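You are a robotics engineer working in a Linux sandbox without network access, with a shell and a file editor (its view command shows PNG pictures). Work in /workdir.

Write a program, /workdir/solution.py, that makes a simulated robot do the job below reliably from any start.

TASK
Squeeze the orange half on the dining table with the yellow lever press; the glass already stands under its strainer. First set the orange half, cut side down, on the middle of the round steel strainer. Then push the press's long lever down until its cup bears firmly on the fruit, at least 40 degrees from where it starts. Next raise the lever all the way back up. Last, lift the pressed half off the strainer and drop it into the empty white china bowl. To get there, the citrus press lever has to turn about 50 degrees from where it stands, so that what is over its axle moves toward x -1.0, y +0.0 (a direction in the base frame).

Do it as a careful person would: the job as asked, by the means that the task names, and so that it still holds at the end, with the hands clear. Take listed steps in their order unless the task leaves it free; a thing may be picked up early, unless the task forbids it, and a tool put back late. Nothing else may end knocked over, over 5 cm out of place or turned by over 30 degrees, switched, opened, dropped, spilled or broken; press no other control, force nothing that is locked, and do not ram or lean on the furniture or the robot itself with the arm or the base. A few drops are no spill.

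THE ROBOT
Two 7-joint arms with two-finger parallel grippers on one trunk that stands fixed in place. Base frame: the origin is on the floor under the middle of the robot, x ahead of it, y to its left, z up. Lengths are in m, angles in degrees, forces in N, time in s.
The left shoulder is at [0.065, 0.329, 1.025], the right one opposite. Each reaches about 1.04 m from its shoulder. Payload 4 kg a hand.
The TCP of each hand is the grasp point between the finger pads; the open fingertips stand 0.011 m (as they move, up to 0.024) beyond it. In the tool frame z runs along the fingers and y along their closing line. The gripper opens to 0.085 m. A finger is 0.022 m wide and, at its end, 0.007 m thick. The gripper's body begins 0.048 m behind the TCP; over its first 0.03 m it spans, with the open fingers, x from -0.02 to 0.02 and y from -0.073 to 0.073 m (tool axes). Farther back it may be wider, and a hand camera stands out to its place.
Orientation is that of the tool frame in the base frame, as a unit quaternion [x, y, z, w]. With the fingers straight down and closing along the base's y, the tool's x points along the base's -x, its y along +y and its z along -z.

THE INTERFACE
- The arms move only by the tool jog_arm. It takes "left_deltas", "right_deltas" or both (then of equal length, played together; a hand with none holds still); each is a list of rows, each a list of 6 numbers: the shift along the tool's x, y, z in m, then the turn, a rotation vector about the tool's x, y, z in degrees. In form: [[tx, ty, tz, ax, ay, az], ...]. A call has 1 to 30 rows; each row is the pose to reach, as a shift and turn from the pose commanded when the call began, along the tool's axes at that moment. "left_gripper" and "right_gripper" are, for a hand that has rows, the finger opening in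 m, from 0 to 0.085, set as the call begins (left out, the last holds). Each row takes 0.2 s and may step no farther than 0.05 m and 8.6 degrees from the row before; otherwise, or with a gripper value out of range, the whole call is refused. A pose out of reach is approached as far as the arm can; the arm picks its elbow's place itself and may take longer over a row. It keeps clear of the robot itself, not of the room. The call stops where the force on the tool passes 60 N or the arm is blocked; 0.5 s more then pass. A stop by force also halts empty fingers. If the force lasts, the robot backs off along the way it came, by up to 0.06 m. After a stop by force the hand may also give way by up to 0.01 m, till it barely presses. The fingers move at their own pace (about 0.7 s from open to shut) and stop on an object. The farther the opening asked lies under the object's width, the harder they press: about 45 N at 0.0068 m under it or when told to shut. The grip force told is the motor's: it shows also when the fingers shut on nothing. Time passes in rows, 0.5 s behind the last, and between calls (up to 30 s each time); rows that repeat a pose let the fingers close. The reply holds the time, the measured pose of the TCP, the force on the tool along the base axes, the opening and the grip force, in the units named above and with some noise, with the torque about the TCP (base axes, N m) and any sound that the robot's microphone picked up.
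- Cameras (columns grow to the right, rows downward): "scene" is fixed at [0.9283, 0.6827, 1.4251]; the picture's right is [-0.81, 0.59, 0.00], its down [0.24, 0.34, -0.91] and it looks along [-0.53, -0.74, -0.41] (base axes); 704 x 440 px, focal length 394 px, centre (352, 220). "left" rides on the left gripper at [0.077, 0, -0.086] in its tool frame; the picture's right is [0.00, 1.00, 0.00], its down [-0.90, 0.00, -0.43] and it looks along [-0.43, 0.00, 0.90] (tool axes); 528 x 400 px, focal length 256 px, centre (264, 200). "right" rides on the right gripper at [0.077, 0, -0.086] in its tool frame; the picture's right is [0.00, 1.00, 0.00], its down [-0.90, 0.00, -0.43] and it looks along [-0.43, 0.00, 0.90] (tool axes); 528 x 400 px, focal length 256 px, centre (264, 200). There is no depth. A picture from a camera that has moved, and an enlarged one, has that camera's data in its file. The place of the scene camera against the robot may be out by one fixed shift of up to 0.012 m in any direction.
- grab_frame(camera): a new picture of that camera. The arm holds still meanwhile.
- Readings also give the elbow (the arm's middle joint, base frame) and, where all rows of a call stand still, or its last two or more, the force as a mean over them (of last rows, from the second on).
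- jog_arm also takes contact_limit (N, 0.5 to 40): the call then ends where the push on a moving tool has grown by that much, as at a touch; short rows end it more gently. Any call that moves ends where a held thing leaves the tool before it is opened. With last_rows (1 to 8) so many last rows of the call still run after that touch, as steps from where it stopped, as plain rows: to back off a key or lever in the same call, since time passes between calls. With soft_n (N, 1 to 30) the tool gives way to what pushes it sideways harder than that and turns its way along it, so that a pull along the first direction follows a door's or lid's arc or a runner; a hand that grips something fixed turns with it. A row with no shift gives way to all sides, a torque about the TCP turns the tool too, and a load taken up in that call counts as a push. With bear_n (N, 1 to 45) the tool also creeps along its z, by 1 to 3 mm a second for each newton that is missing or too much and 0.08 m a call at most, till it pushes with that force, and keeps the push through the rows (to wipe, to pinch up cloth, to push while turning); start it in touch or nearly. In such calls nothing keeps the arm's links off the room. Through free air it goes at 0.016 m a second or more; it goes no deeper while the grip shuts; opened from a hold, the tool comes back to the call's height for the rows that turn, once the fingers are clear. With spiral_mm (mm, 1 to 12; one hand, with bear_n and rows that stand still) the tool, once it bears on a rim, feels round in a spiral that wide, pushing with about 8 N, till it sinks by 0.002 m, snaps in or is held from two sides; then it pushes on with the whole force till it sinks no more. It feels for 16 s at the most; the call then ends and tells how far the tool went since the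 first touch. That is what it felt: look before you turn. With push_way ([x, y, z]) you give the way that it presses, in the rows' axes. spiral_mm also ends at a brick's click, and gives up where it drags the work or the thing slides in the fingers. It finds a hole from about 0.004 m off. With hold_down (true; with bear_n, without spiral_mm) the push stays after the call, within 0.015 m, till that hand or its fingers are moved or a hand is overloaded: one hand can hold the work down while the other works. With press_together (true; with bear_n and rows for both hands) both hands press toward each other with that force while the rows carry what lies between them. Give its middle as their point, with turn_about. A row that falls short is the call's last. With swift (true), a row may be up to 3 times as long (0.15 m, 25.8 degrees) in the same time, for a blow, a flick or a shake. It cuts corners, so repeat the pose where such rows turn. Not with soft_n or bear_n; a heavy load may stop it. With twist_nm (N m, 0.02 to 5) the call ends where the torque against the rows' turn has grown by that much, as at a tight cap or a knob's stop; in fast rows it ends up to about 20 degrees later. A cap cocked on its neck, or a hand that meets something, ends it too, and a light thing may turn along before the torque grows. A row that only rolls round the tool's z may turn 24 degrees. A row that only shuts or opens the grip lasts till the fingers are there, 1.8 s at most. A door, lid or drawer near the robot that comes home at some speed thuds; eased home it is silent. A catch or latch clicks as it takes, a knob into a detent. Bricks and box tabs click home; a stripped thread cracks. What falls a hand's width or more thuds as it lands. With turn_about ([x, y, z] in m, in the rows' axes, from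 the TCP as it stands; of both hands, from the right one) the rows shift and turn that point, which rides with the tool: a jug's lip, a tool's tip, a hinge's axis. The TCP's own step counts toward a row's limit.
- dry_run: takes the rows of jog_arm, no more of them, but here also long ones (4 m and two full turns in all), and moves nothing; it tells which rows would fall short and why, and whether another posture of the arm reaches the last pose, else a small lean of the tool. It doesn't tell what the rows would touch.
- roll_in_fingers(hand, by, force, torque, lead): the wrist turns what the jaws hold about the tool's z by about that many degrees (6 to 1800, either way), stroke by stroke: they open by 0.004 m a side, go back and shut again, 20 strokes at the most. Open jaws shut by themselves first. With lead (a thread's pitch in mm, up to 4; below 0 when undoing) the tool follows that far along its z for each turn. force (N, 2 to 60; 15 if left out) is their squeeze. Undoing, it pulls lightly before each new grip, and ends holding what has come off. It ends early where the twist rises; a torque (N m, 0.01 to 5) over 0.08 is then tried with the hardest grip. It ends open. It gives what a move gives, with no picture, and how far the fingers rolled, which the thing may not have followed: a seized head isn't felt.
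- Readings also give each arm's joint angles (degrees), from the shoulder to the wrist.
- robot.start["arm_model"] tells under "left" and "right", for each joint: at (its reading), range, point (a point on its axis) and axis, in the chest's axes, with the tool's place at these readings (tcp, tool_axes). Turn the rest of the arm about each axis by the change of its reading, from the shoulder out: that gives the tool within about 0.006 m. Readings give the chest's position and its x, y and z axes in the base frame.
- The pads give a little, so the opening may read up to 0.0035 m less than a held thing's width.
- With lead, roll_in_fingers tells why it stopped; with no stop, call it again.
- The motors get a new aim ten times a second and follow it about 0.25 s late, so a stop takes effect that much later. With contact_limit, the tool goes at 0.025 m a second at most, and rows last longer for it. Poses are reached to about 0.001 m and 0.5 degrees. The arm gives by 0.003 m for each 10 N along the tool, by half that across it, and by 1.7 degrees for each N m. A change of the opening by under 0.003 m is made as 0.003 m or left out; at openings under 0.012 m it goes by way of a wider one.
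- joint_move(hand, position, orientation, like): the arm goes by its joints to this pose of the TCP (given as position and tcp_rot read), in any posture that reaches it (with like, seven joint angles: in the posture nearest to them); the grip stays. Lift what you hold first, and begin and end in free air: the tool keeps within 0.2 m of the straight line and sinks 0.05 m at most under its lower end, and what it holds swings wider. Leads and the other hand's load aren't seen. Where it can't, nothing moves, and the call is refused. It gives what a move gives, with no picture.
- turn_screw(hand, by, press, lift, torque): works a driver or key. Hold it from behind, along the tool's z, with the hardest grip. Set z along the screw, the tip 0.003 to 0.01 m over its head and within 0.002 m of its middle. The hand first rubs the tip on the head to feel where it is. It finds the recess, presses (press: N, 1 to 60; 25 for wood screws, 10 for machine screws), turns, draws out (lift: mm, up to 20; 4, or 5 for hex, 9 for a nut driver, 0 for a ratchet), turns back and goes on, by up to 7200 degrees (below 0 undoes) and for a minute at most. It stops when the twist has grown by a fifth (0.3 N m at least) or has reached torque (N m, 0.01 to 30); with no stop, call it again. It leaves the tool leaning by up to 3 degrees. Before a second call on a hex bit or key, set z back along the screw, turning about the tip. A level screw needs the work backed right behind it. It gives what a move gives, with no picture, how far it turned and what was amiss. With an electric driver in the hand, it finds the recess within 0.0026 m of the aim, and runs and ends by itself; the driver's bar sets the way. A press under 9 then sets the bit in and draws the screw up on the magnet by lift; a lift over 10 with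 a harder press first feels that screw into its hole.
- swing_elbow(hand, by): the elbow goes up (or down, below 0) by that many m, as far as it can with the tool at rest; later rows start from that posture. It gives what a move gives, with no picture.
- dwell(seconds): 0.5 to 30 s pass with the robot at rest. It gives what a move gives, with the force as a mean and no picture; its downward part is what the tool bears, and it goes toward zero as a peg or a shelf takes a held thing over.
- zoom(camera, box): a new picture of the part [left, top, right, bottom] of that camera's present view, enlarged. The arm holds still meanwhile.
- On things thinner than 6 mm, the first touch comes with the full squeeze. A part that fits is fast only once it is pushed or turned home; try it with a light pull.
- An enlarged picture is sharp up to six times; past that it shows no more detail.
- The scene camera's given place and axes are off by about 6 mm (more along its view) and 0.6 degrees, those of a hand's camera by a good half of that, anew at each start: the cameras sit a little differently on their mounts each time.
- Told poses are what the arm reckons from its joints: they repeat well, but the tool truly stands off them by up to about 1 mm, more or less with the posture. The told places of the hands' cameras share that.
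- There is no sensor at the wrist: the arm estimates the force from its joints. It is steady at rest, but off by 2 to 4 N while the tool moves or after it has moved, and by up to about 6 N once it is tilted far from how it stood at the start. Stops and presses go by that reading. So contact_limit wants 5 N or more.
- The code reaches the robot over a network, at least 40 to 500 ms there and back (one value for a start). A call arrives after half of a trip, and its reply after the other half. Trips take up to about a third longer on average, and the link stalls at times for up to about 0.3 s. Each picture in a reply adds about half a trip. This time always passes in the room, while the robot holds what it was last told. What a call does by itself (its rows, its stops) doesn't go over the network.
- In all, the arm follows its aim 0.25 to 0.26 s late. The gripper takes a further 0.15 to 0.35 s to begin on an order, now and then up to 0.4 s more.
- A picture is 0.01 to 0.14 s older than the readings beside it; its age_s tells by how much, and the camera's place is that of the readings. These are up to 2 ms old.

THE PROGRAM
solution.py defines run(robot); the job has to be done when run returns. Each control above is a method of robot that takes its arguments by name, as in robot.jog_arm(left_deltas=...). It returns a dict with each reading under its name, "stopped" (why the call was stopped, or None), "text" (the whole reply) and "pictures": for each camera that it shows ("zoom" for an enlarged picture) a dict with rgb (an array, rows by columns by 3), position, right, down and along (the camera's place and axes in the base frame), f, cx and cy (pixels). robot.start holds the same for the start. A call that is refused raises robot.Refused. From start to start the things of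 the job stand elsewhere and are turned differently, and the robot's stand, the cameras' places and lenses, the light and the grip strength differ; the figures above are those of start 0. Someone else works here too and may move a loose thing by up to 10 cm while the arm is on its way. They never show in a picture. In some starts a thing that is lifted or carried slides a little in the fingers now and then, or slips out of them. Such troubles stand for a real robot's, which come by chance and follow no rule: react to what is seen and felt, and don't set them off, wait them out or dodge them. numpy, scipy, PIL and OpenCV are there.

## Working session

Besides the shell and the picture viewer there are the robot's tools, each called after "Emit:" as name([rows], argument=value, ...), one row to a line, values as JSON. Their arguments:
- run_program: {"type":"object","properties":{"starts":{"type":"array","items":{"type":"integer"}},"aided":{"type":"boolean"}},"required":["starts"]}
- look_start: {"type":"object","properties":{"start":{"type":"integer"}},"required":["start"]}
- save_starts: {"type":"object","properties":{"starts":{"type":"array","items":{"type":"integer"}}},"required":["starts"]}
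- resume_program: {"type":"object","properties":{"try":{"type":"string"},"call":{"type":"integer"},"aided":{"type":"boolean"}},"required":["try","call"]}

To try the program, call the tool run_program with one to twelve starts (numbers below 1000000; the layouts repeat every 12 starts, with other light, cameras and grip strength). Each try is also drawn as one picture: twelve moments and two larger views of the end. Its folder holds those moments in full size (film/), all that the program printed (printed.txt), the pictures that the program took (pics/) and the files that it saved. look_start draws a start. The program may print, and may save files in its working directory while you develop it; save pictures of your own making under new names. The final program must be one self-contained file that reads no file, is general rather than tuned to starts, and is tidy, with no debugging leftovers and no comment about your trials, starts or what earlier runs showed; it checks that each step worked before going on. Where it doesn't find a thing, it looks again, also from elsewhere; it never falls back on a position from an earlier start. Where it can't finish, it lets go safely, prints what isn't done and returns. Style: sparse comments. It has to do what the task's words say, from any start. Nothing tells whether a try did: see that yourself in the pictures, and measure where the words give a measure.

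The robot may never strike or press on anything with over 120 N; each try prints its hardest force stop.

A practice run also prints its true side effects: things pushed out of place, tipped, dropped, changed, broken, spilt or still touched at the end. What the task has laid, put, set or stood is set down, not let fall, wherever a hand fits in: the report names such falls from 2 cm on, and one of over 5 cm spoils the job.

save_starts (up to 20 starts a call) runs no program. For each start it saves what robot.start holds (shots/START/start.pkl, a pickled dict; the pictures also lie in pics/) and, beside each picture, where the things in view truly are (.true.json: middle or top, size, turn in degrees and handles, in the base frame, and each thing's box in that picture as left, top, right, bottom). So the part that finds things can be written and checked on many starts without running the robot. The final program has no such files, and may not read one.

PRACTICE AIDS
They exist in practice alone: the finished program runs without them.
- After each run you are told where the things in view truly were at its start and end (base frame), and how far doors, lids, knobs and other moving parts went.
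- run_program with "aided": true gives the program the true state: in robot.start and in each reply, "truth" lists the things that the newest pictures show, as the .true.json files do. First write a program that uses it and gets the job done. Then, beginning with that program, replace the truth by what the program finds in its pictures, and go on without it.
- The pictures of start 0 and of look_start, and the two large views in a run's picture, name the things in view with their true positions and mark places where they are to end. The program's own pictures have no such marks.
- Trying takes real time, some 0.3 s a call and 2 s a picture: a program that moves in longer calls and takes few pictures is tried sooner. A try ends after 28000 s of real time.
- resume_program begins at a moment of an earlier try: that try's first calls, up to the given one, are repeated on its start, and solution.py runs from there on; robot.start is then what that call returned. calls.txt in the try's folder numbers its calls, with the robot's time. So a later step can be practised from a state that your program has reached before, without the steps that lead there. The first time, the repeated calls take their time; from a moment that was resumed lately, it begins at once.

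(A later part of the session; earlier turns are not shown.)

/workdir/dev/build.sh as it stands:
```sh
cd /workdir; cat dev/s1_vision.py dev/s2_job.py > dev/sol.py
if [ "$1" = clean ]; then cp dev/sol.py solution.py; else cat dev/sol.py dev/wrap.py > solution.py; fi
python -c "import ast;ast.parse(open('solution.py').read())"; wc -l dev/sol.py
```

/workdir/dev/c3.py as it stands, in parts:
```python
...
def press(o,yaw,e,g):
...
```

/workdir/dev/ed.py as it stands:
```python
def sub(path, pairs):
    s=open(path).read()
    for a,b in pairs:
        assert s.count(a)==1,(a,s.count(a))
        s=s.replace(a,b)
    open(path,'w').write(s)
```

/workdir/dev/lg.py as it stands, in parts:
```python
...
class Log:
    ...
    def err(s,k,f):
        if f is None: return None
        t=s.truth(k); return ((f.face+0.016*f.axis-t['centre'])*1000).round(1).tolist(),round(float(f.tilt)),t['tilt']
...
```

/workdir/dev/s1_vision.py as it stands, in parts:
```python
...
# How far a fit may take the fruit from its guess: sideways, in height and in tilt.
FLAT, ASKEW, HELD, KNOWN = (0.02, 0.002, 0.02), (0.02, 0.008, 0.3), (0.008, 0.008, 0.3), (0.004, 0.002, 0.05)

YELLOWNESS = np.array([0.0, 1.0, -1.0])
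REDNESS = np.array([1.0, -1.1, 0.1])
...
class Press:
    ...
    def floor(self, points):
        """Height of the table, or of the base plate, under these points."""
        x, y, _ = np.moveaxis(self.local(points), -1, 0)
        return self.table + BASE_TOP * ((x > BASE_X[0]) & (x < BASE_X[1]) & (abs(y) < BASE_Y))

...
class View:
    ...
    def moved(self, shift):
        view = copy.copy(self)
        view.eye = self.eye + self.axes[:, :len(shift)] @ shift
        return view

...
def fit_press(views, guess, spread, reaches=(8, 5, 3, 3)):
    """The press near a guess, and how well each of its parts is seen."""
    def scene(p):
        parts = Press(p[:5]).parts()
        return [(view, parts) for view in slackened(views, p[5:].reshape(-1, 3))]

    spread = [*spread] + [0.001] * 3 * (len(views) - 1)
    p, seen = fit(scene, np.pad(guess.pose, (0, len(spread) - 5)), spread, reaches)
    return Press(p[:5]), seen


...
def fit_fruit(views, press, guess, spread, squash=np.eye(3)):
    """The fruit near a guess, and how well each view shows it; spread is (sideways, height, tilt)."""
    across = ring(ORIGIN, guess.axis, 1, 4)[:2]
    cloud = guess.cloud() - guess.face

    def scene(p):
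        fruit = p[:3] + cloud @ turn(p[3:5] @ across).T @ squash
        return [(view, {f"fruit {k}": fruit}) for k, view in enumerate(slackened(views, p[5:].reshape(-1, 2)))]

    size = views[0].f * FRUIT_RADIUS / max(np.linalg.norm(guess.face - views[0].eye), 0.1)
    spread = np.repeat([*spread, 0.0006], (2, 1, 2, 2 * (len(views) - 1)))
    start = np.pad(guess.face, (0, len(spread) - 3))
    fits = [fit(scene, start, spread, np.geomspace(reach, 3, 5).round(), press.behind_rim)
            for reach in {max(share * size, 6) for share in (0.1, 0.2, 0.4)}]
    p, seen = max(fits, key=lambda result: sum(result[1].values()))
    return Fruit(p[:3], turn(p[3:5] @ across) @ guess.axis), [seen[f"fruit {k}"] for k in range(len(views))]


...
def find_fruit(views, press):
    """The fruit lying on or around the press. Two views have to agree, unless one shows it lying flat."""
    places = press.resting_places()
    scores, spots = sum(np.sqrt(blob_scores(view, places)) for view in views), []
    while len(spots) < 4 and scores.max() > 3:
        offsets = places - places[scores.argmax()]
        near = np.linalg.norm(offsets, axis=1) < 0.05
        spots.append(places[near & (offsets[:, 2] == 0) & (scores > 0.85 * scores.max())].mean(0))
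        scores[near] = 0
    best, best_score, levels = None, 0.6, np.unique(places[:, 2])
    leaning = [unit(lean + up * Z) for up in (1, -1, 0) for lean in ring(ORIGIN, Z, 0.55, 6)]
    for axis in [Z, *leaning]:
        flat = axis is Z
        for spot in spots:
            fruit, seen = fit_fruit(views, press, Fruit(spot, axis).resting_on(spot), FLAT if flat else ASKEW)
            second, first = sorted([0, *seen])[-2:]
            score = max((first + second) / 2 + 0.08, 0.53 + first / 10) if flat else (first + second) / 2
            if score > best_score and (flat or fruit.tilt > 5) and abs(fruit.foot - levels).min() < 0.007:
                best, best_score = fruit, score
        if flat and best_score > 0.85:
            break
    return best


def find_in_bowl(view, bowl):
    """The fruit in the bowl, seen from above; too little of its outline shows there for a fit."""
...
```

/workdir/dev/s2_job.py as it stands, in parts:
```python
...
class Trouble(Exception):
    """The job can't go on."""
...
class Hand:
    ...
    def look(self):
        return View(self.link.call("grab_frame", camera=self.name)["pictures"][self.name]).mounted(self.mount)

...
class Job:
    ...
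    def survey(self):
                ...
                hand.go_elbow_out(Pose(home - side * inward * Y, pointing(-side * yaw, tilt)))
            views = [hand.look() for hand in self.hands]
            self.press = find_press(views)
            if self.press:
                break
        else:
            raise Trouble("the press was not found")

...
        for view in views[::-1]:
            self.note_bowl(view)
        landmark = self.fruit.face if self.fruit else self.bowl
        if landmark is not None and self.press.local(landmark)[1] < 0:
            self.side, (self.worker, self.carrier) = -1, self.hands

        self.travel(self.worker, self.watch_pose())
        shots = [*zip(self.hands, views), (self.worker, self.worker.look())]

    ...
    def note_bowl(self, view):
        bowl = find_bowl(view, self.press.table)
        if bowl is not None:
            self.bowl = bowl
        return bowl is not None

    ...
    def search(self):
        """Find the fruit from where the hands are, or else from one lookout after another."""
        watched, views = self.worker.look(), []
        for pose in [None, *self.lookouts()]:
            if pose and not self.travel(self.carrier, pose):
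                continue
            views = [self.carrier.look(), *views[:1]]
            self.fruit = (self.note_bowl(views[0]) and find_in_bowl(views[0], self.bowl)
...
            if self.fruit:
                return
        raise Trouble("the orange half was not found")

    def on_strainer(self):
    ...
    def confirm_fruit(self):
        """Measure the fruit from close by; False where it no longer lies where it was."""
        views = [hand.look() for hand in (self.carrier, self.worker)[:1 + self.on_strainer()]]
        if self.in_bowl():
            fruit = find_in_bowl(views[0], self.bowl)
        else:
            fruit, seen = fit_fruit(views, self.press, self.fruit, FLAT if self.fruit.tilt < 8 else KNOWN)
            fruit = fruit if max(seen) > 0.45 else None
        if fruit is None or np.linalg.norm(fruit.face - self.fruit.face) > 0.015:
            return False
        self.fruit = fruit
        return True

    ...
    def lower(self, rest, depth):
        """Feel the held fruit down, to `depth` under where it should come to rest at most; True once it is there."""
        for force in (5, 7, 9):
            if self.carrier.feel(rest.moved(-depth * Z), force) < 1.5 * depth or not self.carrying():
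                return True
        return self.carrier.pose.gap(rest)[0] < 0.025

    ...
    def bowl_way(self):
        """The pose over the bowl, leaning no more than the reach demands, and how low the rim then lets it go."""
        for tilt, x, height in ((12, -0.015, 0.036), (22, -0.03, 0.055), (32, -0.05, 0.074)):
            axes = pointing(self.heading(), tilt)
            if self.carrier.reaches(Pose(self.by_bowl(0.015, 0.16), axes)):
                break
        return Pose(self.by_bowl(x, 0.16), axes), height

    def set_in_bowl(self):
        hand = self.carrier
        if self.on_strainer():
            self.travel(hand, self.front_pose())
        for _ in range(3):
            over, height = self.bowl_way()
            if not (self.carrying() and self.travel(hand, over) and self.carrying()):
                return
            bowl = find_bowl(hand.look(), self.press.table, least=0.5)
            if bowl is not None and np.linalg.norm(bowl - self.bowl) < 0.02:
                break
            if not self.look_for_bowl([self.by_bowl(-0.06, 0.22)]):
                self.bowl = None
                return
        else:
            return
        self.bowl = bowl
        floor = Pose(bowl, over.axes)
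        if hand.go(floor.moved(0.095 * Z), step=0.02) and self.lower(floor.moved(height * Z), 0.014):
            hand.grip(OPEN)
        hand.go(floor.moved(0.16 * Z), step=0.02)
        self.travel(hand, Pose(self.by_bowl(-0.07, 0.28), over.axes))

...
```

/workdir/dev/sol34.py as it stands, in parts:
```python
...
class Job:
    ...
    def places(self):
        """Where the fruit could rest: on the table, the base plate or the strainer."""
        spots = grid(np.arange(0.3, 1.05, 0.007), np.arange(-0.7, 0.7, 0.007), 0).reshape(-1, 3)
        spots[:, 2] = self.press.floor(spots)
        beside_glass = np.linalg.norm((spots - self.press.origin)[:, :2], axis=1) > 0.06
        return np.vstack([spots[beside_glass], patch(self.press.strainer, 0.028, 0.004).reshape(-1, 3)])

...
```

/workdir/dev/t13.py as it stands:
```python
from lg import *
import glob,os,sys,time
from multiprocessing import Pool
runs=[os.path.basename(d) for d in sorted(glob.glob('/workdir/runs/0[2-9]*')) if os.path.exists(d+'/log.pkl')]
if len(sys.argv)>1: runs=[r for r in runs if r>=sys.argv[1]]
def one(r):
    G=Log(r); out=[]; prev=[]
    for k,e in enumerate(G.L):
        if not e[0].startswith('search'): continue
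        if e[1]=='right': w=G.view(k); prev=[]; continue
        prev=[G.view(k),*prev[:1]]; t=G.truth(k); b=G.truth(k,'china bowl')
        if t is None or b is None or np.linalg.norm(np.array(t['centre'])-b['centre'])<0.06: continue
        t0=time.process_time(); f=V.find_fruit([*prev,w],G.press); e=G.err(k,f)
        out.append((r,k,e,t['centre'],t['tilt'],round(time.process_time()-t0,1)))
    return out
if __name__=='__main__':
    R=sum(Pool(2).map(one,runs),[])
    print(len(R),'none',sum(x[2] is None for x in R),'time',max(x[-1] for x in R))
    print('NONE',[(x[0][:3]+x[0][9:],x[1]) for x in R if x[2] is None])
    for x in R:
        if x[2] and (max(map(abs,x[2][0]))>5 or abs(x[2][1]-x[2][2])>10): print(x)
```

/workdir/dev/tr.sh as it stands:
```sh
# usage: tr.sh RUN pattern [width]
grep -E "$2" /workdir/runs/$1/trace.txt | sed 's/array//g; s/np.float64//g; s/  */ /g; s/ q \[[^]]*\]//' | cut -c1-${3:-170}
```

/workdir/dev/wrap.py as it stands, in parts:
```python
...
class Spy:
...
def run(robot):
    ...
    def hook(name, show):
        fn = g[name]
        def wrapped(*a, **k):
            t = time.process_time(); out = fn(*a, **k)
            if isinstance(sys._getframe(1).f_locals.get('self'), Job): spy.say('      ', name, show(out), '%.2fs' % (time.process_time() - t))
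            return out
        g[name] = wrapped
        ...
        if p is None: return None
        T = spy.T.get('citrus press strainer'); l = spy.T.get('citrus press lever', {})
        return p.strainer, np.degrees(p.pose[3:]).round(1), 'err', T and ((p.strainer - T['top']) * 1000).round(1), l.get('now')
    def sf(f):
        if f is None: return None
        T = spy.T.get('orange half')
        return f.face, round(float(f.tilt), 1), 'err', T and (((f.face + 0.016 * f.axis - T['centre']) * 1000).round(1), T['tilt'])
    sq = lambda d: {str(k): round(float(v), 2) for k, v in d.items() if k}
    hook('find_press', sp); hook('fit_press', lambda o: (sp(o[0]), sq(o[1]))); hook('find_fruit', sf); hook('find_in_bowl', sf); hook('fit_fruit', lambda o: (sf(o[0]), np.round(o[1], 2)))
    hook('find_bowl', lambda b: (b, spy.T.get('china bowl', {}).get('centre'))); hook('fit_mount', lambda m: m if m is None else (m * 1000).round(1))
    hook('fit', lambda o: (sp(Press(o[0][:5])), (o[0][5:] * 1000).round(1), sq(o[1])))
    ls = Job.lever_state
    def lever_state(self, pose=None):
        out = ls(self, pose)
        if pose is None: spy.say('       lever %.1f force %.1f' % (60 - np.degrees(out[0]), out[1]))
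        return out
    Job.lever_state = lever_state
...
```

```bash
cd /workdir/dev && python - <<'E'
from ed import sub
sub('s1_vision.py',[
("[*spread, 0.0006]","[*spread, VIEW_SLACK]"),
("[0.001] * 3 * (len(views) - 1)","[VIEW_SLACK] * 3 * (len(views) - 1)"),
("(0.004, 0.002, 0.05)\n","(0.004, 0.002, 0.05)\nVIEW_SLACK = 0.0015\n"),
("""    \"\"\"The fruit lying on or around the press. Two views have to agree, unless one shows it lying flat.\"\"\"
""","""    \"\"\"The fruit lying on or around the press, or None, and a score.

    To score as sure, two views have to agree well, or one has to show it clearly lying flat.
    \"\"\"
"""),
("best, best_score, levels = None, 0.6, np.unique(places[:, 2])","best, best_score, levels = None, LIKELY, np.unique(places[:, 2])"),
("""            score = max((first + second) / 2 + 0.08, 0.53 + first / 10) if flat else (first + second) / 2
""","""            score = (first + second) / 2 + 0.08 * flat
            if flat and first > 0.7:
                score = max(score, SURE + first / 50)
"""),
("""            break
    return best
""","""            break
    return best, best_score
"""),
("VIEW_SLACK = 0.0015\n","VIEW_SLACK = 0.0015  # how far one view may be shifted against another\nLIKELY, SURE = 0.49, 0.6  # scores of a sighting\n"),
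])
sub('s2_job.py',[
("""        self.fruit = find_fruit(views, self.press)
""","""        fruit, score = find_fruit(views, self.press)
        self.fruit = fruit if score > SURE else None
"""),
("""        watched, views = self.worker.look(), []
""","""        watched, views, sightings = self.worker.look(), [], []
"""),
("""            self.fruit = (self.note_bowl(views[0]) and find_in_bowl(views[0], self.bowl)
                          or find_fruit([*views, watched], self.press))
            if self.fruit:
                return
        raise Trouble("the orange half was not found")
""","""            in_bowl = self.note_bowl(views[0]) and find_in_bowl(views[0], self.bowl)
            sightings.append((in_bowl, 1) if in_bowl else find_fruit([*views, watched], self.press))
            self.fruit, score = max(sightings, key=lambda sighting: sighting[1])
            if score > SURE:
                break
        if not self.fruit:
            raise Trouble("the orange half was not found")
"""),
("max(seen) > 0.45 else None","max(seen) > 0.37 else None"),
])
sub('t13.py',[("f=V.find_fruit([*prev,w],G.press); e=G.err(k,f)","f,sc=V.find_fruit([*prev,w],G.press); e=G.err(k,f)"),("t['tilt'],round(","t['tilt'],round(sc,2),round("),
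("if x[2] and (max(","if x[2] and (x[-2]<0.61 or max("),(">10): print",">7): print")])
E
sh build.sh; python t13.py; cat k7.py | head -40
```

```text
1153 dev/sol.py
124 none 17 time 2.5
NONE [('0220', 35), ('0231', 53), ('0231', 54), ('0231', 55), ('0231', 56), ('0231', 57), ('0232', 36), ('0234', 16), ('0234', 17), ('0234', 18), ('0234', 19), ('0234', 20), ('0313', 33), ('0313', 34), ('0313', 35), ('0313', 36), ('0313', 37)]
('023_start2', 30, ([-5.4, 0.0, 0.1], 0, 7), [0.663, -0.074, 0.979], 7, np.float64(0.79), 2.2)
('023_start3', 44, ([0.2, 1.4, 1.2], 157, 157), [0.559, -0.069, 0.823], 157, np.float64(0.6), 2.0)
('030_start3', 19, ([-0.4, -0.9, 1.0], 9, 0), [0.681, -0.07, 0.976], 0, np.float64(0.79), 1.4)
from k1 import *
def one(r):
    try: G=Log(r)
    except Exception: return None
    s=int(re.search(r'start(\d+)',r)[1])%12; W=[e[0] for e in G.L]
    if not W[6].startswith('confirm') or 'measure_press<squeeze' not in W: return None
    st={e[1]:k for k,e in enumerate(G.L) if e[0]=='start'}
    for h in H: G.m[h]=fit_mount(View(G.L[st[h]][2]),finger_strips(pose(G.L[st[h]][3],h)))
    G.press=find_press([G.view(3),G.view(4)]); S=lay[s,'citrus press strainer']; out=[*(G.press.strainer-S)*1000]
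    bundle(G,[3,4,5],sp=[0.005]*6); out+=[*(G.press.strainer-S)*1000,np.degrees(G.press.elevation)-59.5]
    T=np.array([*lay[s,'orange half'][:2],0.79]); f,_=fit_fruit([G.view(6)],Fruit(T+[0.002,0.002,G.press.table-0.79],Z),FLAT)
    m=W.index('measure_press<squeeze'); n=W.index('measure_press<set_on_strainer'); out+=[*(f.face-T)*1000]; pr=G.press
    for ks in ((n,n+1),(m+1,m)):
        pr,seen=fit_press([G.view(k) for k in ks],pr,[0.01,0.01,0.004,0.05,0.05],(12,8,6,4,3)); out+=[*(pr.strainer-S)*1000,seen['base']*10]
    return r,out+[np.degrees(pr.elevation)-59.5]
if __name__=='__main__':
    runs={}
    for p in sorted(glob.glob('/workdir/runs/0[23]*/log.pkl')):
        r=p.split('/')[-2]
        if r[:3]!='029' and '026'<=r[:3]<='033': runs[r.split('_')[1]]=r
    with Pool(2) as p: R=[x for x in p.map(one,runs.values()) if x]
    print('find xyz | bundle xyz, elev | fruit xyz | press by left xyz,seen | by right xyz, seen, elev')
    A=np.array([o for r,o in R]); row=lambda n,o:print(n.ljust(8),' '.join('%5.1f'%x for x in o))
    for n,f in (('mean',np.mean),('std',np.std),('min',np.min),('max',np.max)): row(n,f(A,0))
    for r,o in R:
        if (abs(o-A.mean(0))>3*A.std(0)).any(): row(r[4:],o)
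```

```bash
cd /workdir/dev && python k7.py; sed -i 's/\[VIEW_SLACK\] \* 3/[0.001] * 3/' sol.py; python k7.py; sh build.sh
```

```text
1153 dev/sol.pymultiprocessing.pool.RemoteTraceback: 
"""
Traceback (most recent call last):
  File "/workdir/dev/k7.py", line 11, in one
    T=np.array([*lay[s,'orange half'][:2],0.79]); f,_=fit_fruit([G.view(6)],Fruit(T+[0.002,0.002,G.press.table-0.79],Z),FLAT)
                                                      ~~~~~~~~~^^^^^^^^^^^^^^^^^^^^^^^^^^^^^^^^^^^^^^^^^^^^^^^^^^^^^^^^^^^^^^
TypeError: fit_fruit() missing 1 required positional argument: 'spread'
"""

The above exception was the direct cause of the following exception:

Traceback (most recent call last):
  File "/workdir/dev/k7.py", line 21, in <module>
    with Pool(2) as p: R=[x for x in p.map(one,runs.values()) if x]
                                     ~~~~~^^^^^^^^^^^^^^^^^^^
TypeError: fit_fruit() missing 1 required positional argument: 'spread'
multiprocessing.pool.RemoteTraceback: 
"""
Traceback (most recent call last):
  File "/workdir/dev/k7.py", line 11, in one
    T=np.array([*lay[s,'orange half'][:2],0.79]); f,_=fit_fruit([G.view(6)],Fruit(T+[0.002,0.002,G.press.table-0.79],Z),FLAT)
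                                                      ~~~~~~~~~^^^^^^^^^^^^^^^^^^^^^^^^^^^^^^^^^^^^^^^^^^^^^^^^^^^^^^^^^^^^^^
TypeError: fit_fruit() missing 1 required positional argument: 'spread'
"""

The above exception was the direct cause of the following exception:

Traceback (most recent call last):
  File "/workdir/dev/k7.py", line 21, in <module>
    with Pool(2) as p: R=[x for x in p.map(one,runs.values()) if x]
                                     ~~~~~^^^^^^^^^^^^^^^^^^^
TypeError: fit_fruit() missing 1 required positional argument: 'spread'
```

```bash
cd /workdir && for r in 034_start53 034_start3 034_start59 033_start50; do echo $r; sh dev/tr.sh $r "set_in_bowl|find_bowl" 200 | tail -14; done
```

```text
034_start53
 find_bowl (([0.663, 0.214, 0.791]), None) 0.07s
 find_bowl (([0.66 , 0.208, 0.791]), None) 0.08s
 find_bowl (None, None) 0.08s
 find_bowl (None, None) 0.07s
78 163.8 l travel<set_in_bowl 5 [0.5601, -0.0698, 1.0387] F [-1.3, -0.3, -0.2] w 0.0648 25.9 
80 167.8 l travel<set_in_bowl 14 [0.6455, 0.2079, 0.9496] F [0.0, -0.5, 0.5] w 0.0648 25.2 
81 pic 22 left set_in_bowl<wrapped
 find_bowl (([0.66 , 0.205, 0.79 ]), None) 0.07s
82 170.2 l set_in_bowl<wrapped 5 [0.6599, 0.2044, 0.8851] F [-1.1, -0.8, 0.0] w 0.0648 25.3 
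83 175.1 l lower<set_in_bowl 19 [0.6603, 0.2049, 0.817] F [0.3, 0.0, 1.4] w 0.0639 21.7 stopped in row 19 (left hand): the force on the tool changed by as much as was asked; the 
84 181.5 l set_in_bowl<wrapped 4 [0.6604, 0.2054, 0.817] F [0.1, -0.4, -0.1] w 0.0813 0.0 
85 183.9 l set_in_bowl<wrapped 8 [0.6598, 0.2048, 0.9505] F [-1.8, 0.1, 0.1] w 0.0852 0.1 
86 186.0 l travel<set_in_bowl 6 [0.5911, 0.2052, 1.0698] F [-2.0, 0.1, -0.2] w 0.0852 0.1 
 find_bowl (([0.657, 0.208, 0.79 ]), None) 0.08s
034_start3
 find_bowl (([0.726, 0.175, 0.787]), None) 0.07s
 find_bowl (([0.726, 0.172, 0.787]), None) 0.13s
 find_bowl (([0.729, 0.172, 0.793]), None) 0.08s
 find_bowl (([0.735, 0.172, 0.79 ]), None) 0.07s
82 143.6 l travel<set_in_bowl 5 [0.5611, -0.07, 1.0385] F [0.7, -1.7, -2.1] w 0.0641 25.7 
85 147.9 l travel<set_in_bowl 18 [0.7204, 0.1731, 0.9507] F [-0.4, -0.6, -2.0] w 0.0641 26.5 
86 pic 22 left set_in_bowl<wrapped
 find_bowl (([0.726, 0.169, 0.79 ]), None) 0.07s
87 149.6 l set_in_bowl<wrapped 5 [0.7258, 0.1683, 0.8851] F [0.5, -0.2, -1.4] w 0.0641 24.6 
88 154.1 l lower<set_in_bowl 19 [0.7257, 0.1682, 0.82] F [0.2, 0.5, 1.6] w 0.0628 20.2 stopped in row 19 (left hand): the force on the tool changed by as much as was asked; the 
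89 155.8 l set_in_bowl<wrapped 4 [0.7258, 0.1685, 0.8199] F [0.2, 0.8, 0.9] w 0.0835 0.0 
90 158.0 l set_in_bowl<wrapped 8 [0.7256, 0.1696, 0.9497] F [0.2, -1.7, -1.5] w 0.0848 0.2 
91 159.8 l travel<set_in_bowl 6 [0.6567, 0.1693, 1.0706] F [-1.3, -0.4, -1.3] w 0.0848 0.1 
 find_bowl (([0.726, 0.166, 0.79 ]), None) 0.08s
034_start59
 find_bowl (None, None) 0.07s
 find_bowl (([0.714, 0.076, 0.792]), None) 0.07s
105 188.9 l travel<set_in_bowl 10 [0.5597, -0.1706, 1.0411] F [0.7, -0.4, -0.7] w 0.0625 19.4 
108 193.3 l travel<set_in_bowl 18 [0.6984, 0.0765, 0.9528] F [-0.5, -1.8, -1.4] w 0.0615 17.1 
109 pic 29 left set_in_bowl<wrapped
 find_bowl (([0.711, 0.076, 0.792]), None) 0.08s
110 195.2 l set_in_bowl<wrapped 5 [0.7117, 0.0762, 0.8872] F [-0.5, -0.3, -1.2] w 0.0615 17.2 
111 198.2 l lower<set_in_bowl 19 [0.7106, 0.0754, 0.8471] F [1.2, -0.9, 0.3] w 0.0615 17.7 stopped in row 12 (left hand): the force on the tool changed by as much as was asked; the 
112 200.1 l lower<set_in_bowl 9 [0.7105, 0.0758, 0.8395] F [-2.0, 0.1, 0.3] w 0.0615 16.7 stopped in row 5 (left hand): the force on the tool changed by as much as was asked; the c 
113 201.6 l lower<set_in_bowl 7 [0.7111, 0.0755, 0.8357] F [-1.4, -1.3, -1.7] w 0.062 17.6 stopped in row 5 (left hand): the force on the tool changed by as much as was asked; the c 
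114 203.6 l set_in_bowl<wrapped 4 [0.7111, 0.0756, 0.8366] F [0.2, -3.0, -2.4] w 0.0848 0.2 
115 205.7 l set_in_bowl<wrapped 7 [0.7102, 0.0761, 0.9524] F [0.0, -0.3, 0.1] w 0.0848 0.0 
116 207.5 l travel<set_in_bowl 6 [0.6411, 0.076, 1.0718] F [-0.4, 0.1, -1.2] w 0.0848 0.2 
 find_bowl (([0.72 , 0.076, 0.792]), None) 0.07s
033_start50
 find_bowl (([0.699, 0.235, 0.791]), None) 0.08s
 find_bowl (([0.702, 0.238, 0.79 ]), None) 0.07s
 find_bowl (([0.702, 0.238, 0.79 ]), None) 0.07s
77 146.4 l travel<set_in_bowl 5 [0.5616, -0.0695, 1.0394] F [0.7, -0.4, -1.2] w 0.0647 25.5 
79 150.3 l travel<set_in_bowl 15 [0.6864, 0.2367, 0.9486] F [0.0, -1.1, 0.5] w 0.0647 25.4 
80 151.3 l travel<set_in_bowl 2 [0.6873, 0.2377, 0.9503] F [-1.2, -0.7, 0.3] w 0.0647 25.7 
81 pic 22 left set_in_bowl<wrapped
 find_bowl (([0.696, 0.241, 0.79 ]), None) 0.08s
82 153.3 l set_in_bowl<wrapped 5 [0.696, 0.2414, 0.8853] F [-0.3, -0.8, 1.4] w 0.0647 25.3 
83 158.0 l lower<set_in_bowl 19 [0.697, 0.2404, 0.818] F [0.6, -0.9, -0.3] w 0.0645 17.6 stopped in row 19 (left hand): the force on the tool changed by as much as was asked; the 
84 159.9 l set_in_bowl<wrapped 4 [0.697, 0.2406, 0.819] F [1.2, -2.1, 0.5] w 0.0853 0.1 
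85 162.1 l set_in_bowl<wrapped 8 [0.6949, 0.2412, 0.9507] F [0.9, -0.1, 0.4] w 0.0853 0.0 
86 164.0 l travel<set_in_bowl 6 [0.6266, 0.2419, 1.0706] F [0.8, -1.0, 0.5] w 0.0853 0.0 
 find_bowl (([0.699, 0.244, 0.79 ]), None) 0.07s
```

```bash
cd /workdir/dev && sed -i 's/fit_fruit(\[G.view(6)\],/fit_fruit([G.view(6)],G.press,/' k7.py; python k7.py; sed -i 's/\[VIEW_SLACK\] \* 3/[0.001] * 3/' sol.py; python k7.py; sh build.sh; ls /workdir/runs/034_start53
```

```text
find xyz | bundle xyz, elev | fruit xyz | press by left xyz,seen | by right xyz, seen, elev
mean      -0.8  -1.2  -0.1   0.4  -0.1   0.1  -0.1  -0.4  -0.0   0.1   0.2  -0.0  -0.3   7.5   0.4  -0.1   0.2   7.5  -0.1
std        1.6   1.4   1.5   0.5   0.8   0.7   0.2   0.7   0.5   0.8   0.7   0.5   1.4   0.4   0.5   0.8   0.7   0.3   0.2
min       -4.7  -4.2  -4.1  -0.7  -1.8  -2.2  -0.6  -3.6  -1.2  -1.9  -2.5  -1.7  -3.7   6.2  -0.7  -1.7  -2.3   7.0  -0.5
max        3.2   1.7   2.8   1.2   3.3   2.6   0.6   1.1   1.7   2.7   1.8   1.2   5.6   8.1   1.2   3.4   2.7   8.3   0.4
start25   -1.1   0.1  -0.7   0.9  -1.8   2.6  -0.1  -1.3   0.3  -0.4  -0.7  -0.3  -0.2   7.1   0.8  -1.7   2.7   7.5  -0.2
start11   -2.7  -1.9  -2.6  -0.7   3.3  -2.2  -0.1  -1.1  -0.1  -0.4  -0.4   0.3  -1.9   7.0  -0.7   3.4  -2.3   7.4  -0.1
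start3    -1.2   1.7  -4.1   0.5   0.8  -0.5   0.0   0.2   1.7   1.8   1.8   1.2   2.8   7.5   0.3   0.6   0.0   7.3  -0.1
start53   -1.4  -2.9   0.4  -0.6   0.8   0.2  -0.1  -3.6  -0.8  -1.9  -2.5  -1.7  -3.7   7.6  -0.6   0.7   0.5   7.4  -0.2
start59   -0.9   0.3   0.7  -0.1  -0.3   0.8  -0.4   1.1  -0.1   2.7   1.2   0.2   5.6   6.2  -0.3  -0.4   1.4   7.0  -0.5
find xyz | bundle xyz, elev | fruit xyz | press by left xyz,seen | by right xyz, seen, elev
mean      -0.9  -1.1   0.0   0.4  -0.1   0.1  -0.1  -0.4  -0.0   0.1   0.2  -0.0  -0.3   7.5   0.4  -0.1   0.2   7.5  -0.1
std        1.6   1.4   1.4   0.5   0.8   0.7   0.2   0.7   0.5   0.8   0.7   0.5   1.3   0.4   0.5   0.8   0.7   0.3   0.2
min       -4.6  -4.4  -3.8  -0.8  -1.7  -2.3  -0.5  -3.6  -1.2  -1.9  -2.5  -1.7  -3.5   6.7  -0.8  -1.5  -2.2   6.9  -0.5
max        3.1   1.9   2.3   1.4   3.3   2.5   0.4   1.1   1.7   2.7   2.2   1.2   4.8   8.1   1.3   3.1   2.5   8.2   0.4
start25   -0.9   0.3  -0.6   0.9  -1.7   2.5  -0.1  -1.2   0.4  -0.4  -0.5  -0.4  -0.2   7.4   0.9  -1.5   2.5   7.2  -0.1
start11   -2.8  -1.2  -2.3  -0.7   3.3  -2.3  -0.1  -1.0  -0.1  -0.4  -0.3   0.3  -2.0   6.9  -0.7   3.1  -2.2   7.4  -0.2
start3    -1.3   1.7  -3.8   0.5   0.8  -0.5   0.0   0.2   1.7   1.9   1.8   1.2   2.6   7.2   0.2   0.6   0.2   7.0  -0.1
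start53   -1.7  -2.4   0.9  -0.8   0.7  -0.2  -0.2  -3.6  -0.8  -1.9  -2.5  -1.7  -3.5   6.9  -0.8   0.6   0.1   7.6  -0.2
start59   -0.7   0.7   0.8   0.0  -0.3   0.8  -0.4   1.1  -0.1   2.7   2.2  -0.2   4.8   6.9  -0.3  -0.5   1.5   6.9  -0.5
1153 dev/sol.py
calls.txt
film
film.png
log.pkl
pics
printed.txt
solution.py
trace.txt
```

```bash
cd /workdir/dev && python - <<'E'
from ed import sub
sub('s1_vision.py',[("VIEW_SLACK = 0.0015","VIEW_SLACK = 0.0013")])
sub('s2_job.py',[("(12, -0.015, 0.036)","(12, -0.015, 0.044)"),("self.lower(floor.moved(height * Z), 0.014)","self.lower(floor.moved(height * Z), 0.012)")])
E
sh build.sh; awk 'length>120' sol.py
```

```text
1153 dev/sol.py
```

Emit:
run_program(starts=[53,59,33])

```text
start 53: the program crashed; ended at 27 s after 4 calls; force stops 0; side effects: none; picture: runs/035_start53/film.png
truly, at the start (base frame, m): orange half middle [0.505, 0.124, 0.806], turned -107.0 degrees; citrus press strainer top [0.68, -0.07, 0.96], turned -90.0 degrees; citrus press lever middle [0.691, -0.07, 1.131], turned to 0.5 degrees (shut 0.0, open 60.0); china bowl middle [0.665, 0.21, 0.829], turned -180.0 degrees; china lid middle [0.65, 0.46, 0.84], turned -180.0 degrees
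truly, at the end (base frame, m): orange half middle [0.505, 0.124, 0.806], turned -107.0 degrees; citrus press strainer top [0.68, -0.07, 0.96], turned -90.0 degrees; citrus press lever middle [0.691, -0.07, 1.131], turned to 0.5 degrees (shut 0.0, open 60.0); china bowl middle [0.665, 0.21, 0.829], turned -180.0 degrees
truly, parts that move: citrus press lever turns from 0 (shut) to 60 (open) degrees: 0.5 at the start, 0.5 to 0.5 on the way, 0.5 at the end
Traceback (most recent call last):
  File "solution.py", line 1261, in run
    try: _run(spy)
         ~~~~^^^^^
  File "solution.py", line 1149, in run
    job.do()
    ~~~~~~^^
  File "solution.py", line 634, in do
    self.survey()
    ~~~~~~~~~~~^^
  File "solution.py", line 673, in survey
    fruit, score = find_fruit(views, self.press)
                   ~~~~~~~~~~^^^^^^^^^^^^^^^^^^^
  File "solution.py", line 1199, in wrapped
    if isinstance(sys._getframe(1).f_locals.get('self'), Job): spy.say('      ', name, show(out), '%.2fs' % (time.process_time() - t))
                                                                                       ~~~~^^^^^
  File "solution.py", line 1209, in sf
    return f.face, round(float(f.tilt), 1), 'err', T and (((f.face + 0.016 * f.axis - T['centre']) * 1000).round(1), T['tilt'])
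           ^^^^^^
AttributeError: 'tuple' object has no attribute 'face'

start 59: the program crashed; ended at 26 s after 4 calls; force stops 0; side effects: none; picture: runs/035_start59/film.png
truly, at the start (base frame, m): orange half middle [0.517, 0.097, 0.806], turned -153.0 degrees; citrus press strainer top [0.68, -0.17, 0.96], turned -90.0 degrees; citrus press lever middle [0.691, -0.17, 1.131], turned to 0.5 degrees (shut 0.0, open 60.0); china bowl middle [0.714, 0.077, 0.829], turned 97.0 degrees; china lid middle [0.65, 0.36, 0.84], turned -180.0 degrees; juice glass middle [0.68, -0.17, 0.858], turned 180.0 degrees
truly, at the end (base frame, m): orange half middle [0.517, 0.097, 0.806], turned -153.0 degrees; citrus press strainer top [0.68, -0.17, 0.96], turned -90.0 degrees; citrus press lever middle [0.691, -0.17, 1.131], turned to 0.5 degrees (shut 0.0, open 60.0); china bowl middle [0.714, 0.077, 0.829], turned 97.0 degrees; china lid middle [0.65, 0.36, 0.84], turned -180.0 degrees; juice glass middle [0.68, -0.17, 0.858], turned 180.0 degrees; citrus press middle [0.66, -0.17, 0.908], turned -90.0 degrees
truly, parts that move: citrus press lever turns from 0 (shut) to 60 (open) degrees: 0.5 at the start, 0.5 to 0.5 on the way, 0.5 at the end
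Traceback (most recent call last):
  File "solution.py", line 1261, in run
    try: _run(spy)
         ~~~~^^^^^
  File "solution.py", line 1149, in run
    job.do()
    ~~~~~~^^
  File "solution.py", line 634, in do
    self.survey()
    ~~~~~~~~~~~^^
  File "solution.py", line 673, in survey
    fruit, score = find_fruit(views, self.press)
                   ~~~~~~~~~~^^^^^^^^^^^^^^^^^^^
  File "solution.py", line 1199, in wrapped
    if isinstance(sys._getframe(1).f_locals.get('self'), Job): spy.say('      ', name, show(out), '%.2fs' % (time.process_time() - t))
                                                                                       ~~~~^^^^^
  File "solution.py", line 1209, in sf
    return f.face, round(float(f.tilt), 1), 'err', T and (((f.face + 0.016 * f.axis - T['centre']) * 1000).round(1), T['tilt'])
           ^^^^^^
AttributeError: 'tuple' object has no attribute 'face'

start 33: the program crashed; ended at 21 s after 4 calls; force stops 0; side effects: none; picture: runs/035_start33/film.png
truly, at the start (base frame, m): orange half middle [0.498, 0.028, 0.806], turned 154.0 degrees; citrus press strainer top [0.68, -0.12, 0.96], turned -90.0 degrees; citrus press lever middle [0.691, -0.12, 1.131], turned to 0.5 degrees (shut 0.0, open 60.0); china bowl middle [0.595, 0.193, 0.829], turned 177.0 degrees; china lid middle [0.65, 0.41, 0.84], turned -180.0 degrees
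truly, at the end (base frame, m): orange half middle [0.498, 0.028, 0.806], turned 154.0 degrees; citrus press strainer top [0.68, -0.12, 0.96], turned -90.0 degrees; citrus press lever middle [0.691, -0.12, 1.131], turned to 0.5 degrees (shut 0.0, open 60.0); china bowl middle [0.595, 0.193, 0.829], turned 177.0 degrees; china lid middle [0.65, 0.41, 0.84], turned -180.0 degrees; juice glass middle [0.68, -0.12, 0.858], turned 180.0 degrees
truly, parts that move: citrus press lever turns from 0 (shut) to 60 (open) degrees: 0.5 at the start, 0.5 to 0.5 on the way, 0.5 at the end
Traceback (most recent call last):
  File "solution.py", line 1261, in run
    try: _run(spy)
         ~~~~^^^^^
  File "solution.py", line 1149, in run
    job.do()
    ~~~~~~^^
  File "solution.py", line 634, in do
    self.survey()
    ~~~~~~~~~~~^^
  File "solution.py", line 673, in survey
    fruit, score = find_fruit(views, self.press)
                   ~~~~~~~~~~^^^^^^^^^^^^^^^^^^^
  File "solution.py", line 1199, in wrapped
    if isinstance(sys._getframe(1).f_locals.get('self'), Job): spy.say('      ', name, show(out), '%.2fs' % (time.process_time() - t))
                                                                                       ~~~~^^^^^
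  File "solution.py", line 1209, in sf
    return f.face, round(float(f.tilt), 1), 'err', T and (((f.face + 0.016 * f.axis - T['centre']) * 1000).round(1), T['tilt'])
           ^^^^^^
AttributeError: 'tuple' object has no attribute 'face'
```

```bash
cd /workdir/dev && python - <<'E'
from ed import sub
sub('wrap.py',[("hook('find_fruit', sf)","hook('find_fruit', lambda o: o[0] and (*sf(o[0]), round(float(o[1]), 2)))")])
E
sh build.sh
```

```text
1153 dev/sol.py
```

Emit:
run_program(starts=[53,59,33])

```text
start 53: the program ran to its end; ended at 204 s after 103 calls; force stops 0; side effects: none; picture: runs/036_start53/film.png
truly, at the start (base frame, m): orange half middle [0.505, 0.124, 0.806], turned -107.0 degrees; citrus press strainer top [0.68, -0.07, 0.96], turned -90.0 degrees; citrus press lever middle [0.691, -0.07, 1.131], turned to 0.5 degrees (shut 0.0, open 60.0); china bowl middle [0.665, 0.21, 0.829], turned -180.0 degrees; china lid middle [0.65, 0.46, 0.84], turned -180.0 degrees
truly, at the end (base frame, m): orange half middle [0.661, 0.205, 0.809], turned -166.0 degrees; citrus press strainer top [0.68, -0.07, 0.96], turned -90.0 degrees; citrus press lever middle [0.691, -0.07, 1.132], turned to 0.3 degrees (shut 0.0, open 60.0); china bowl middle [0.665, 0.21, 0.829], turned -180.0 degrees; juice glass middle [0.68, -0.07, 0.858], turned -180.0 degrees; citrus press middle [0.66, -0.07, 0.908], turned -90.0 degrees; china lid middle [0.65, 0.46, 0.84], turned -180.0 degrees; peach middle [0.962, 0.168, 0.918], turned 85.0 degrees; peach middle [0.987, 0.238, 0.917], turned 72.0 degrees; peach middle [1.013, 0.155, 0.968], turned -85.0 degrees
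truly, parts that move: citrus press lever turns from 0 (shut) to 60 (open) degrees: 0.5 at the start, 0 to 60 on the way, 0.3 at the end

start 59: the program ran to its end; ended at 168 s after 95 calls; force stops 0; side effects: none; picture: runs/036_start59/film.png
truly, at the start (base frame, m): orange half middle [0.517, 0.097, 0.806], turned -153.0 degrees; citrus press strainer top [0.68, -0.17, 0.96], turned -90.0 degrees; citrus press lever middle [0.691, -0.17, 1.131], turned to 0.5 degrees (shut 0.0, open 60.0); china bowl middle [0.714, 0.077, 0.829], turned 97.0 degrees; china lid middle [0.65, 0.36, 0.84], turned -180.0 degrees; juice glass middle [0.68, -0.17, 0.858], turned 180.0 degrees
truly, at the end (base frame, m): orange half middle [0.708, 0.075, 0.809], turned -156.0 degrees; citrus press strainer top [0.68, -0.17, 0.96], turned -90.0 degrees; citrus press lever middle [0.691, -0.17, 1.132], turned to 0.1 degrees (shut 0.0, open 60.0); china bowl middle [0.714, 0.077, 0.829], turned 97.0 degrees; juice glass middle [0.68, -0.17, 0.858], turned -180.0 degrees; citrus press middle [0.66, -0.17, 0.908], turned -90.0 degrees; peach middle [0.962, 0.068, 0.918], turned 85.0 degrees; peach middle [0.987, 0.138, 0.917], turned 72.0 degrees; china lid middle [0.65, 0.36, 0.84], turned -180.0 degrees; peach middle [1.014, 0.055, 0.968], turned -85.0 degrees; peach middle [1.013, 0.009, 0.915], turned -40.0 degrees; peach middle [1.038, 0.13, 0.976], turned 62.0 degrees; peach middle [1.036, 0.078, 0.901], turned -49.0 degrees; terracotta bowl middle [1.035, 0.08, 0.902], turned -168.0 degrees
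truly, parts that move: citrus press lever turns from 0 (shut) to 60 (open) degrees: 0.5 at the start, -0 to 60 on the way, 0.1 at the end

start 33: the program ran to its end; ended at 190 s after 121 calls; force stops 0; side effects: none; picture: runs/036_start33/film.png
truly, at the start (base frame, m): orange half middle [0.498, 0.028, 0.806], turned 154.0 degrees; citrus press strainer top [0.68, -0.12, 0.96], turned -90.0 degrees; citrus press lever middle [0.691, -0.12, 1.131], turned to 0.5 degrees (shut 0.0, open 60.0); china bowl middle [0.595, 0.193, 0.829], turned 177.0 degrees; china lid middle [0.65, 0.41, 0.84], turned -180.0 degrees
truly, at the end (base frame, m): orange half middle [0.587, 0.193, 0.809], turned 152.0 degrees; citrus press strainer top [0.69, -0.12, 0.96], turned -89.0 degrees; citrus press lever middle [0.702, -0.12, 1.132], turned to 0.2 degrees (shut 0.0, open 60.0); china bowl middle [0.595, 0.193, 0.829], turned 177.0 degrees; juice glass middle [0.69, -0.12, 0.858], turned -179.0 degrees; citrus press middle [0.67, -0.12, 0.908], turned -89.0 degrees; china lid middle [0.65, 0.41, 0.84], turned -180.0 degrees
truly, parts that move: citrus press lever turns from 0 (shut) to 60 (open) degrees: 0.5 at the start, -0 to 60 on the way, 0.2 at the end
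```

```bash
cd /workdir && python dev/story.py 036_start53 036_start59 036_start33 026_start33 2>&1 | cut -c1-900; sh dev/tr.sh 036_start33 "." 215 | sed -n '/release_press/,$p' | tail -n +10 | head -75
```

```text
Traceback (most recent call last):
  File "/workdir/dev/story.py", line 9, in <module>
    out.append('see(%.3f %.3f %.3f t%.0f%s)'%(*p,float(m[3]),(' e%.0f t%s'%(max(abs(float(x)) for x in e[:3]),e[3]) if e else ''))); continue
                                                                                                              ~^^^
IndexError: list index out of range
87 pic 20 left measure_press<squeeze
 fit_press ((([ 0.691, -0.119, 0.961]), ([ 1. , 60.7]), 'err', None, None), {'base': 0.73, 'funnel': 0.31, 'hub': 0.46, 'rim': 0.37, 'rod': 0.63, 'handle': 0.57, 'cup': 0.68}) 0.12s
88 pic 21 right search
89 pic 22 left search
 find_bowl (None, None) 0.08s
 find_fruit (([ 0.689, -0.12 , 0.959]), 0.0, 'err', None, 0.72) 1.88s
91 148.5 l travel<pick 4 [0.644, -0.1219, 1.024] F [0.8, -0.8, -0.4] w 0.0851 0.1 
92 pic 23 left confirm_fruit<pick
93 pic 24 right confirm_fruit<pick
 fit_fruit ((([ 0.691, -0.12 , 0.96 ]), 1.0, 'err', None), ([0.56, 0.65])) 0.03s
94 149.7 l pick<wrapped 2 [0.6632, -0.1196, 1.0071] F [1.6, -2.6, -0.3] w 0.0811 0.1 
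95 152.1 l pick<wrapped 9 [0.689, -0.1201, 0.9818] F [0.7, -2.1, 1.0] w 0.0811 0.0 
96 154.3 l pinch<pick 4 [0.6887, -0.1208, 0.983] F [0.2, -2.0, 0.5] w 0.0663 17.5 
97 155.7 l pinch<pick 4 [0.6887, -0.1209, 0.9831] F [0.0, -1.9, 0.5] w 0.0655 27.8 
98 157.7 l pick<wrapped 7 [0.6457, -0.1212, 1.0247] F [2.0, -2.1, 0.9] w 0.0557 0.0 stopped in row 7 (left hand): the held thing left the tool; the commanded pose is now the 
99 159.5 l empty_hand<unload 4 [0.6458, -0.1213, 1.0249] F [1.9, -2.3, 1.0] w 0.0851 0.0 
100 pic 25 right search<unload
101 pic 26 left search<unload
 find_bowl (None, None) 0.07s
 find_fruit (([ 0.675, -0.123, 0.959]), 0.1, 'err', None, 0.73) 2.46s
103 163.7 l travel<pick 4 [0.6322, -0.136, 1.0235] F [-0.8, -2.5, 0.2] w 0.0851 0.1 
104 pic 27 left confirm_fruit<pick
105 pic 28 right confirm_fruit<pick
 fit_fruit ((([ 0.673, -0.124, 0.96 ]), 0.1, 'err', None), ([0.62, 0.75])) 0.03s
106 165.0 l pick<wrapped 2 [0.6469, -0.1314, 1.0082] F [0.4, -2.4, -0.1] w 0.0811 0.1 
107 167.5 l pick<wrapped 10 [0.6717, -0.1244, 0.9815] F [0.4, -2.7, 0.8] w 0.0811 0.1 
108 169.5 l pinch<pick 4 [0.671, -0.125, 0.9821] F [0.5, -2.7, 0.9] w 0.0659 18.2 
109 170.9 l pinch<pick 4 [0.671, -0.1251, 0.9824] F [0.3, -2.6, 1.5] w 0.0652 27.2 
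110 173.0 l pick<wrapped 7 [0.6298, -0.1365, 1.0252] F [1.8, -2.9, -0.3] w 0.0652 27.3 
111 174.4 l travel<set_in_bowl 4 [0.5722, -0.1205, 1.039] F [2.0, -2.7, -1.4] w 0.0652 27.3 
113 178.1 l travel<set_in_bowl 15 [0.5799, 0.1919, 0.9492] F [1.8, -2.0, 0.7] w 0.0644 24.2 
114 pic 29 left set_in_bowl<wrapped
 find_bowl (([0.588, 0.193, 0.791]), None) 0.07s
115 179.9 l set_in_bowl<wrapped 5 [0.5873, 0.1934, 0.8857] F [1.0, -1.6, -1.2] w 0.0644 24.5 
116 183.7 l lower<set_in_bowl 16 [0.5882, 0.1933, 0.8236] F [1.2, -2.9, 2.6] w 0.064 23.4 
117 185.5 l set_in_bowl<wrapped 4 [0.5885, 0.1937, 0.8232] F [3.2, -2.0, 2.7] w 0.0847 0.1 
118 187.7 l set_in_bowl<wrapped 8 [0.588, 0.1927, 0.9496] F [1.1, -0.3, -0.9] w 0.0851 0.0 
119 189.4 l travel<set_in_bowl 6 [0.5181, 0.1913, 1.0703] F [0.4, -1.3, 1.4] w 0.0851 0.0 
120 pic 30 right search<unload
121 pic 31 left search<unload
 find_bowl (([0.594, 0.193, 0.791]), None) 0.08s
 find_in_bowl (([0.585, 0.193, 0.795]), 0.0, 'err', None) 0.01s
```

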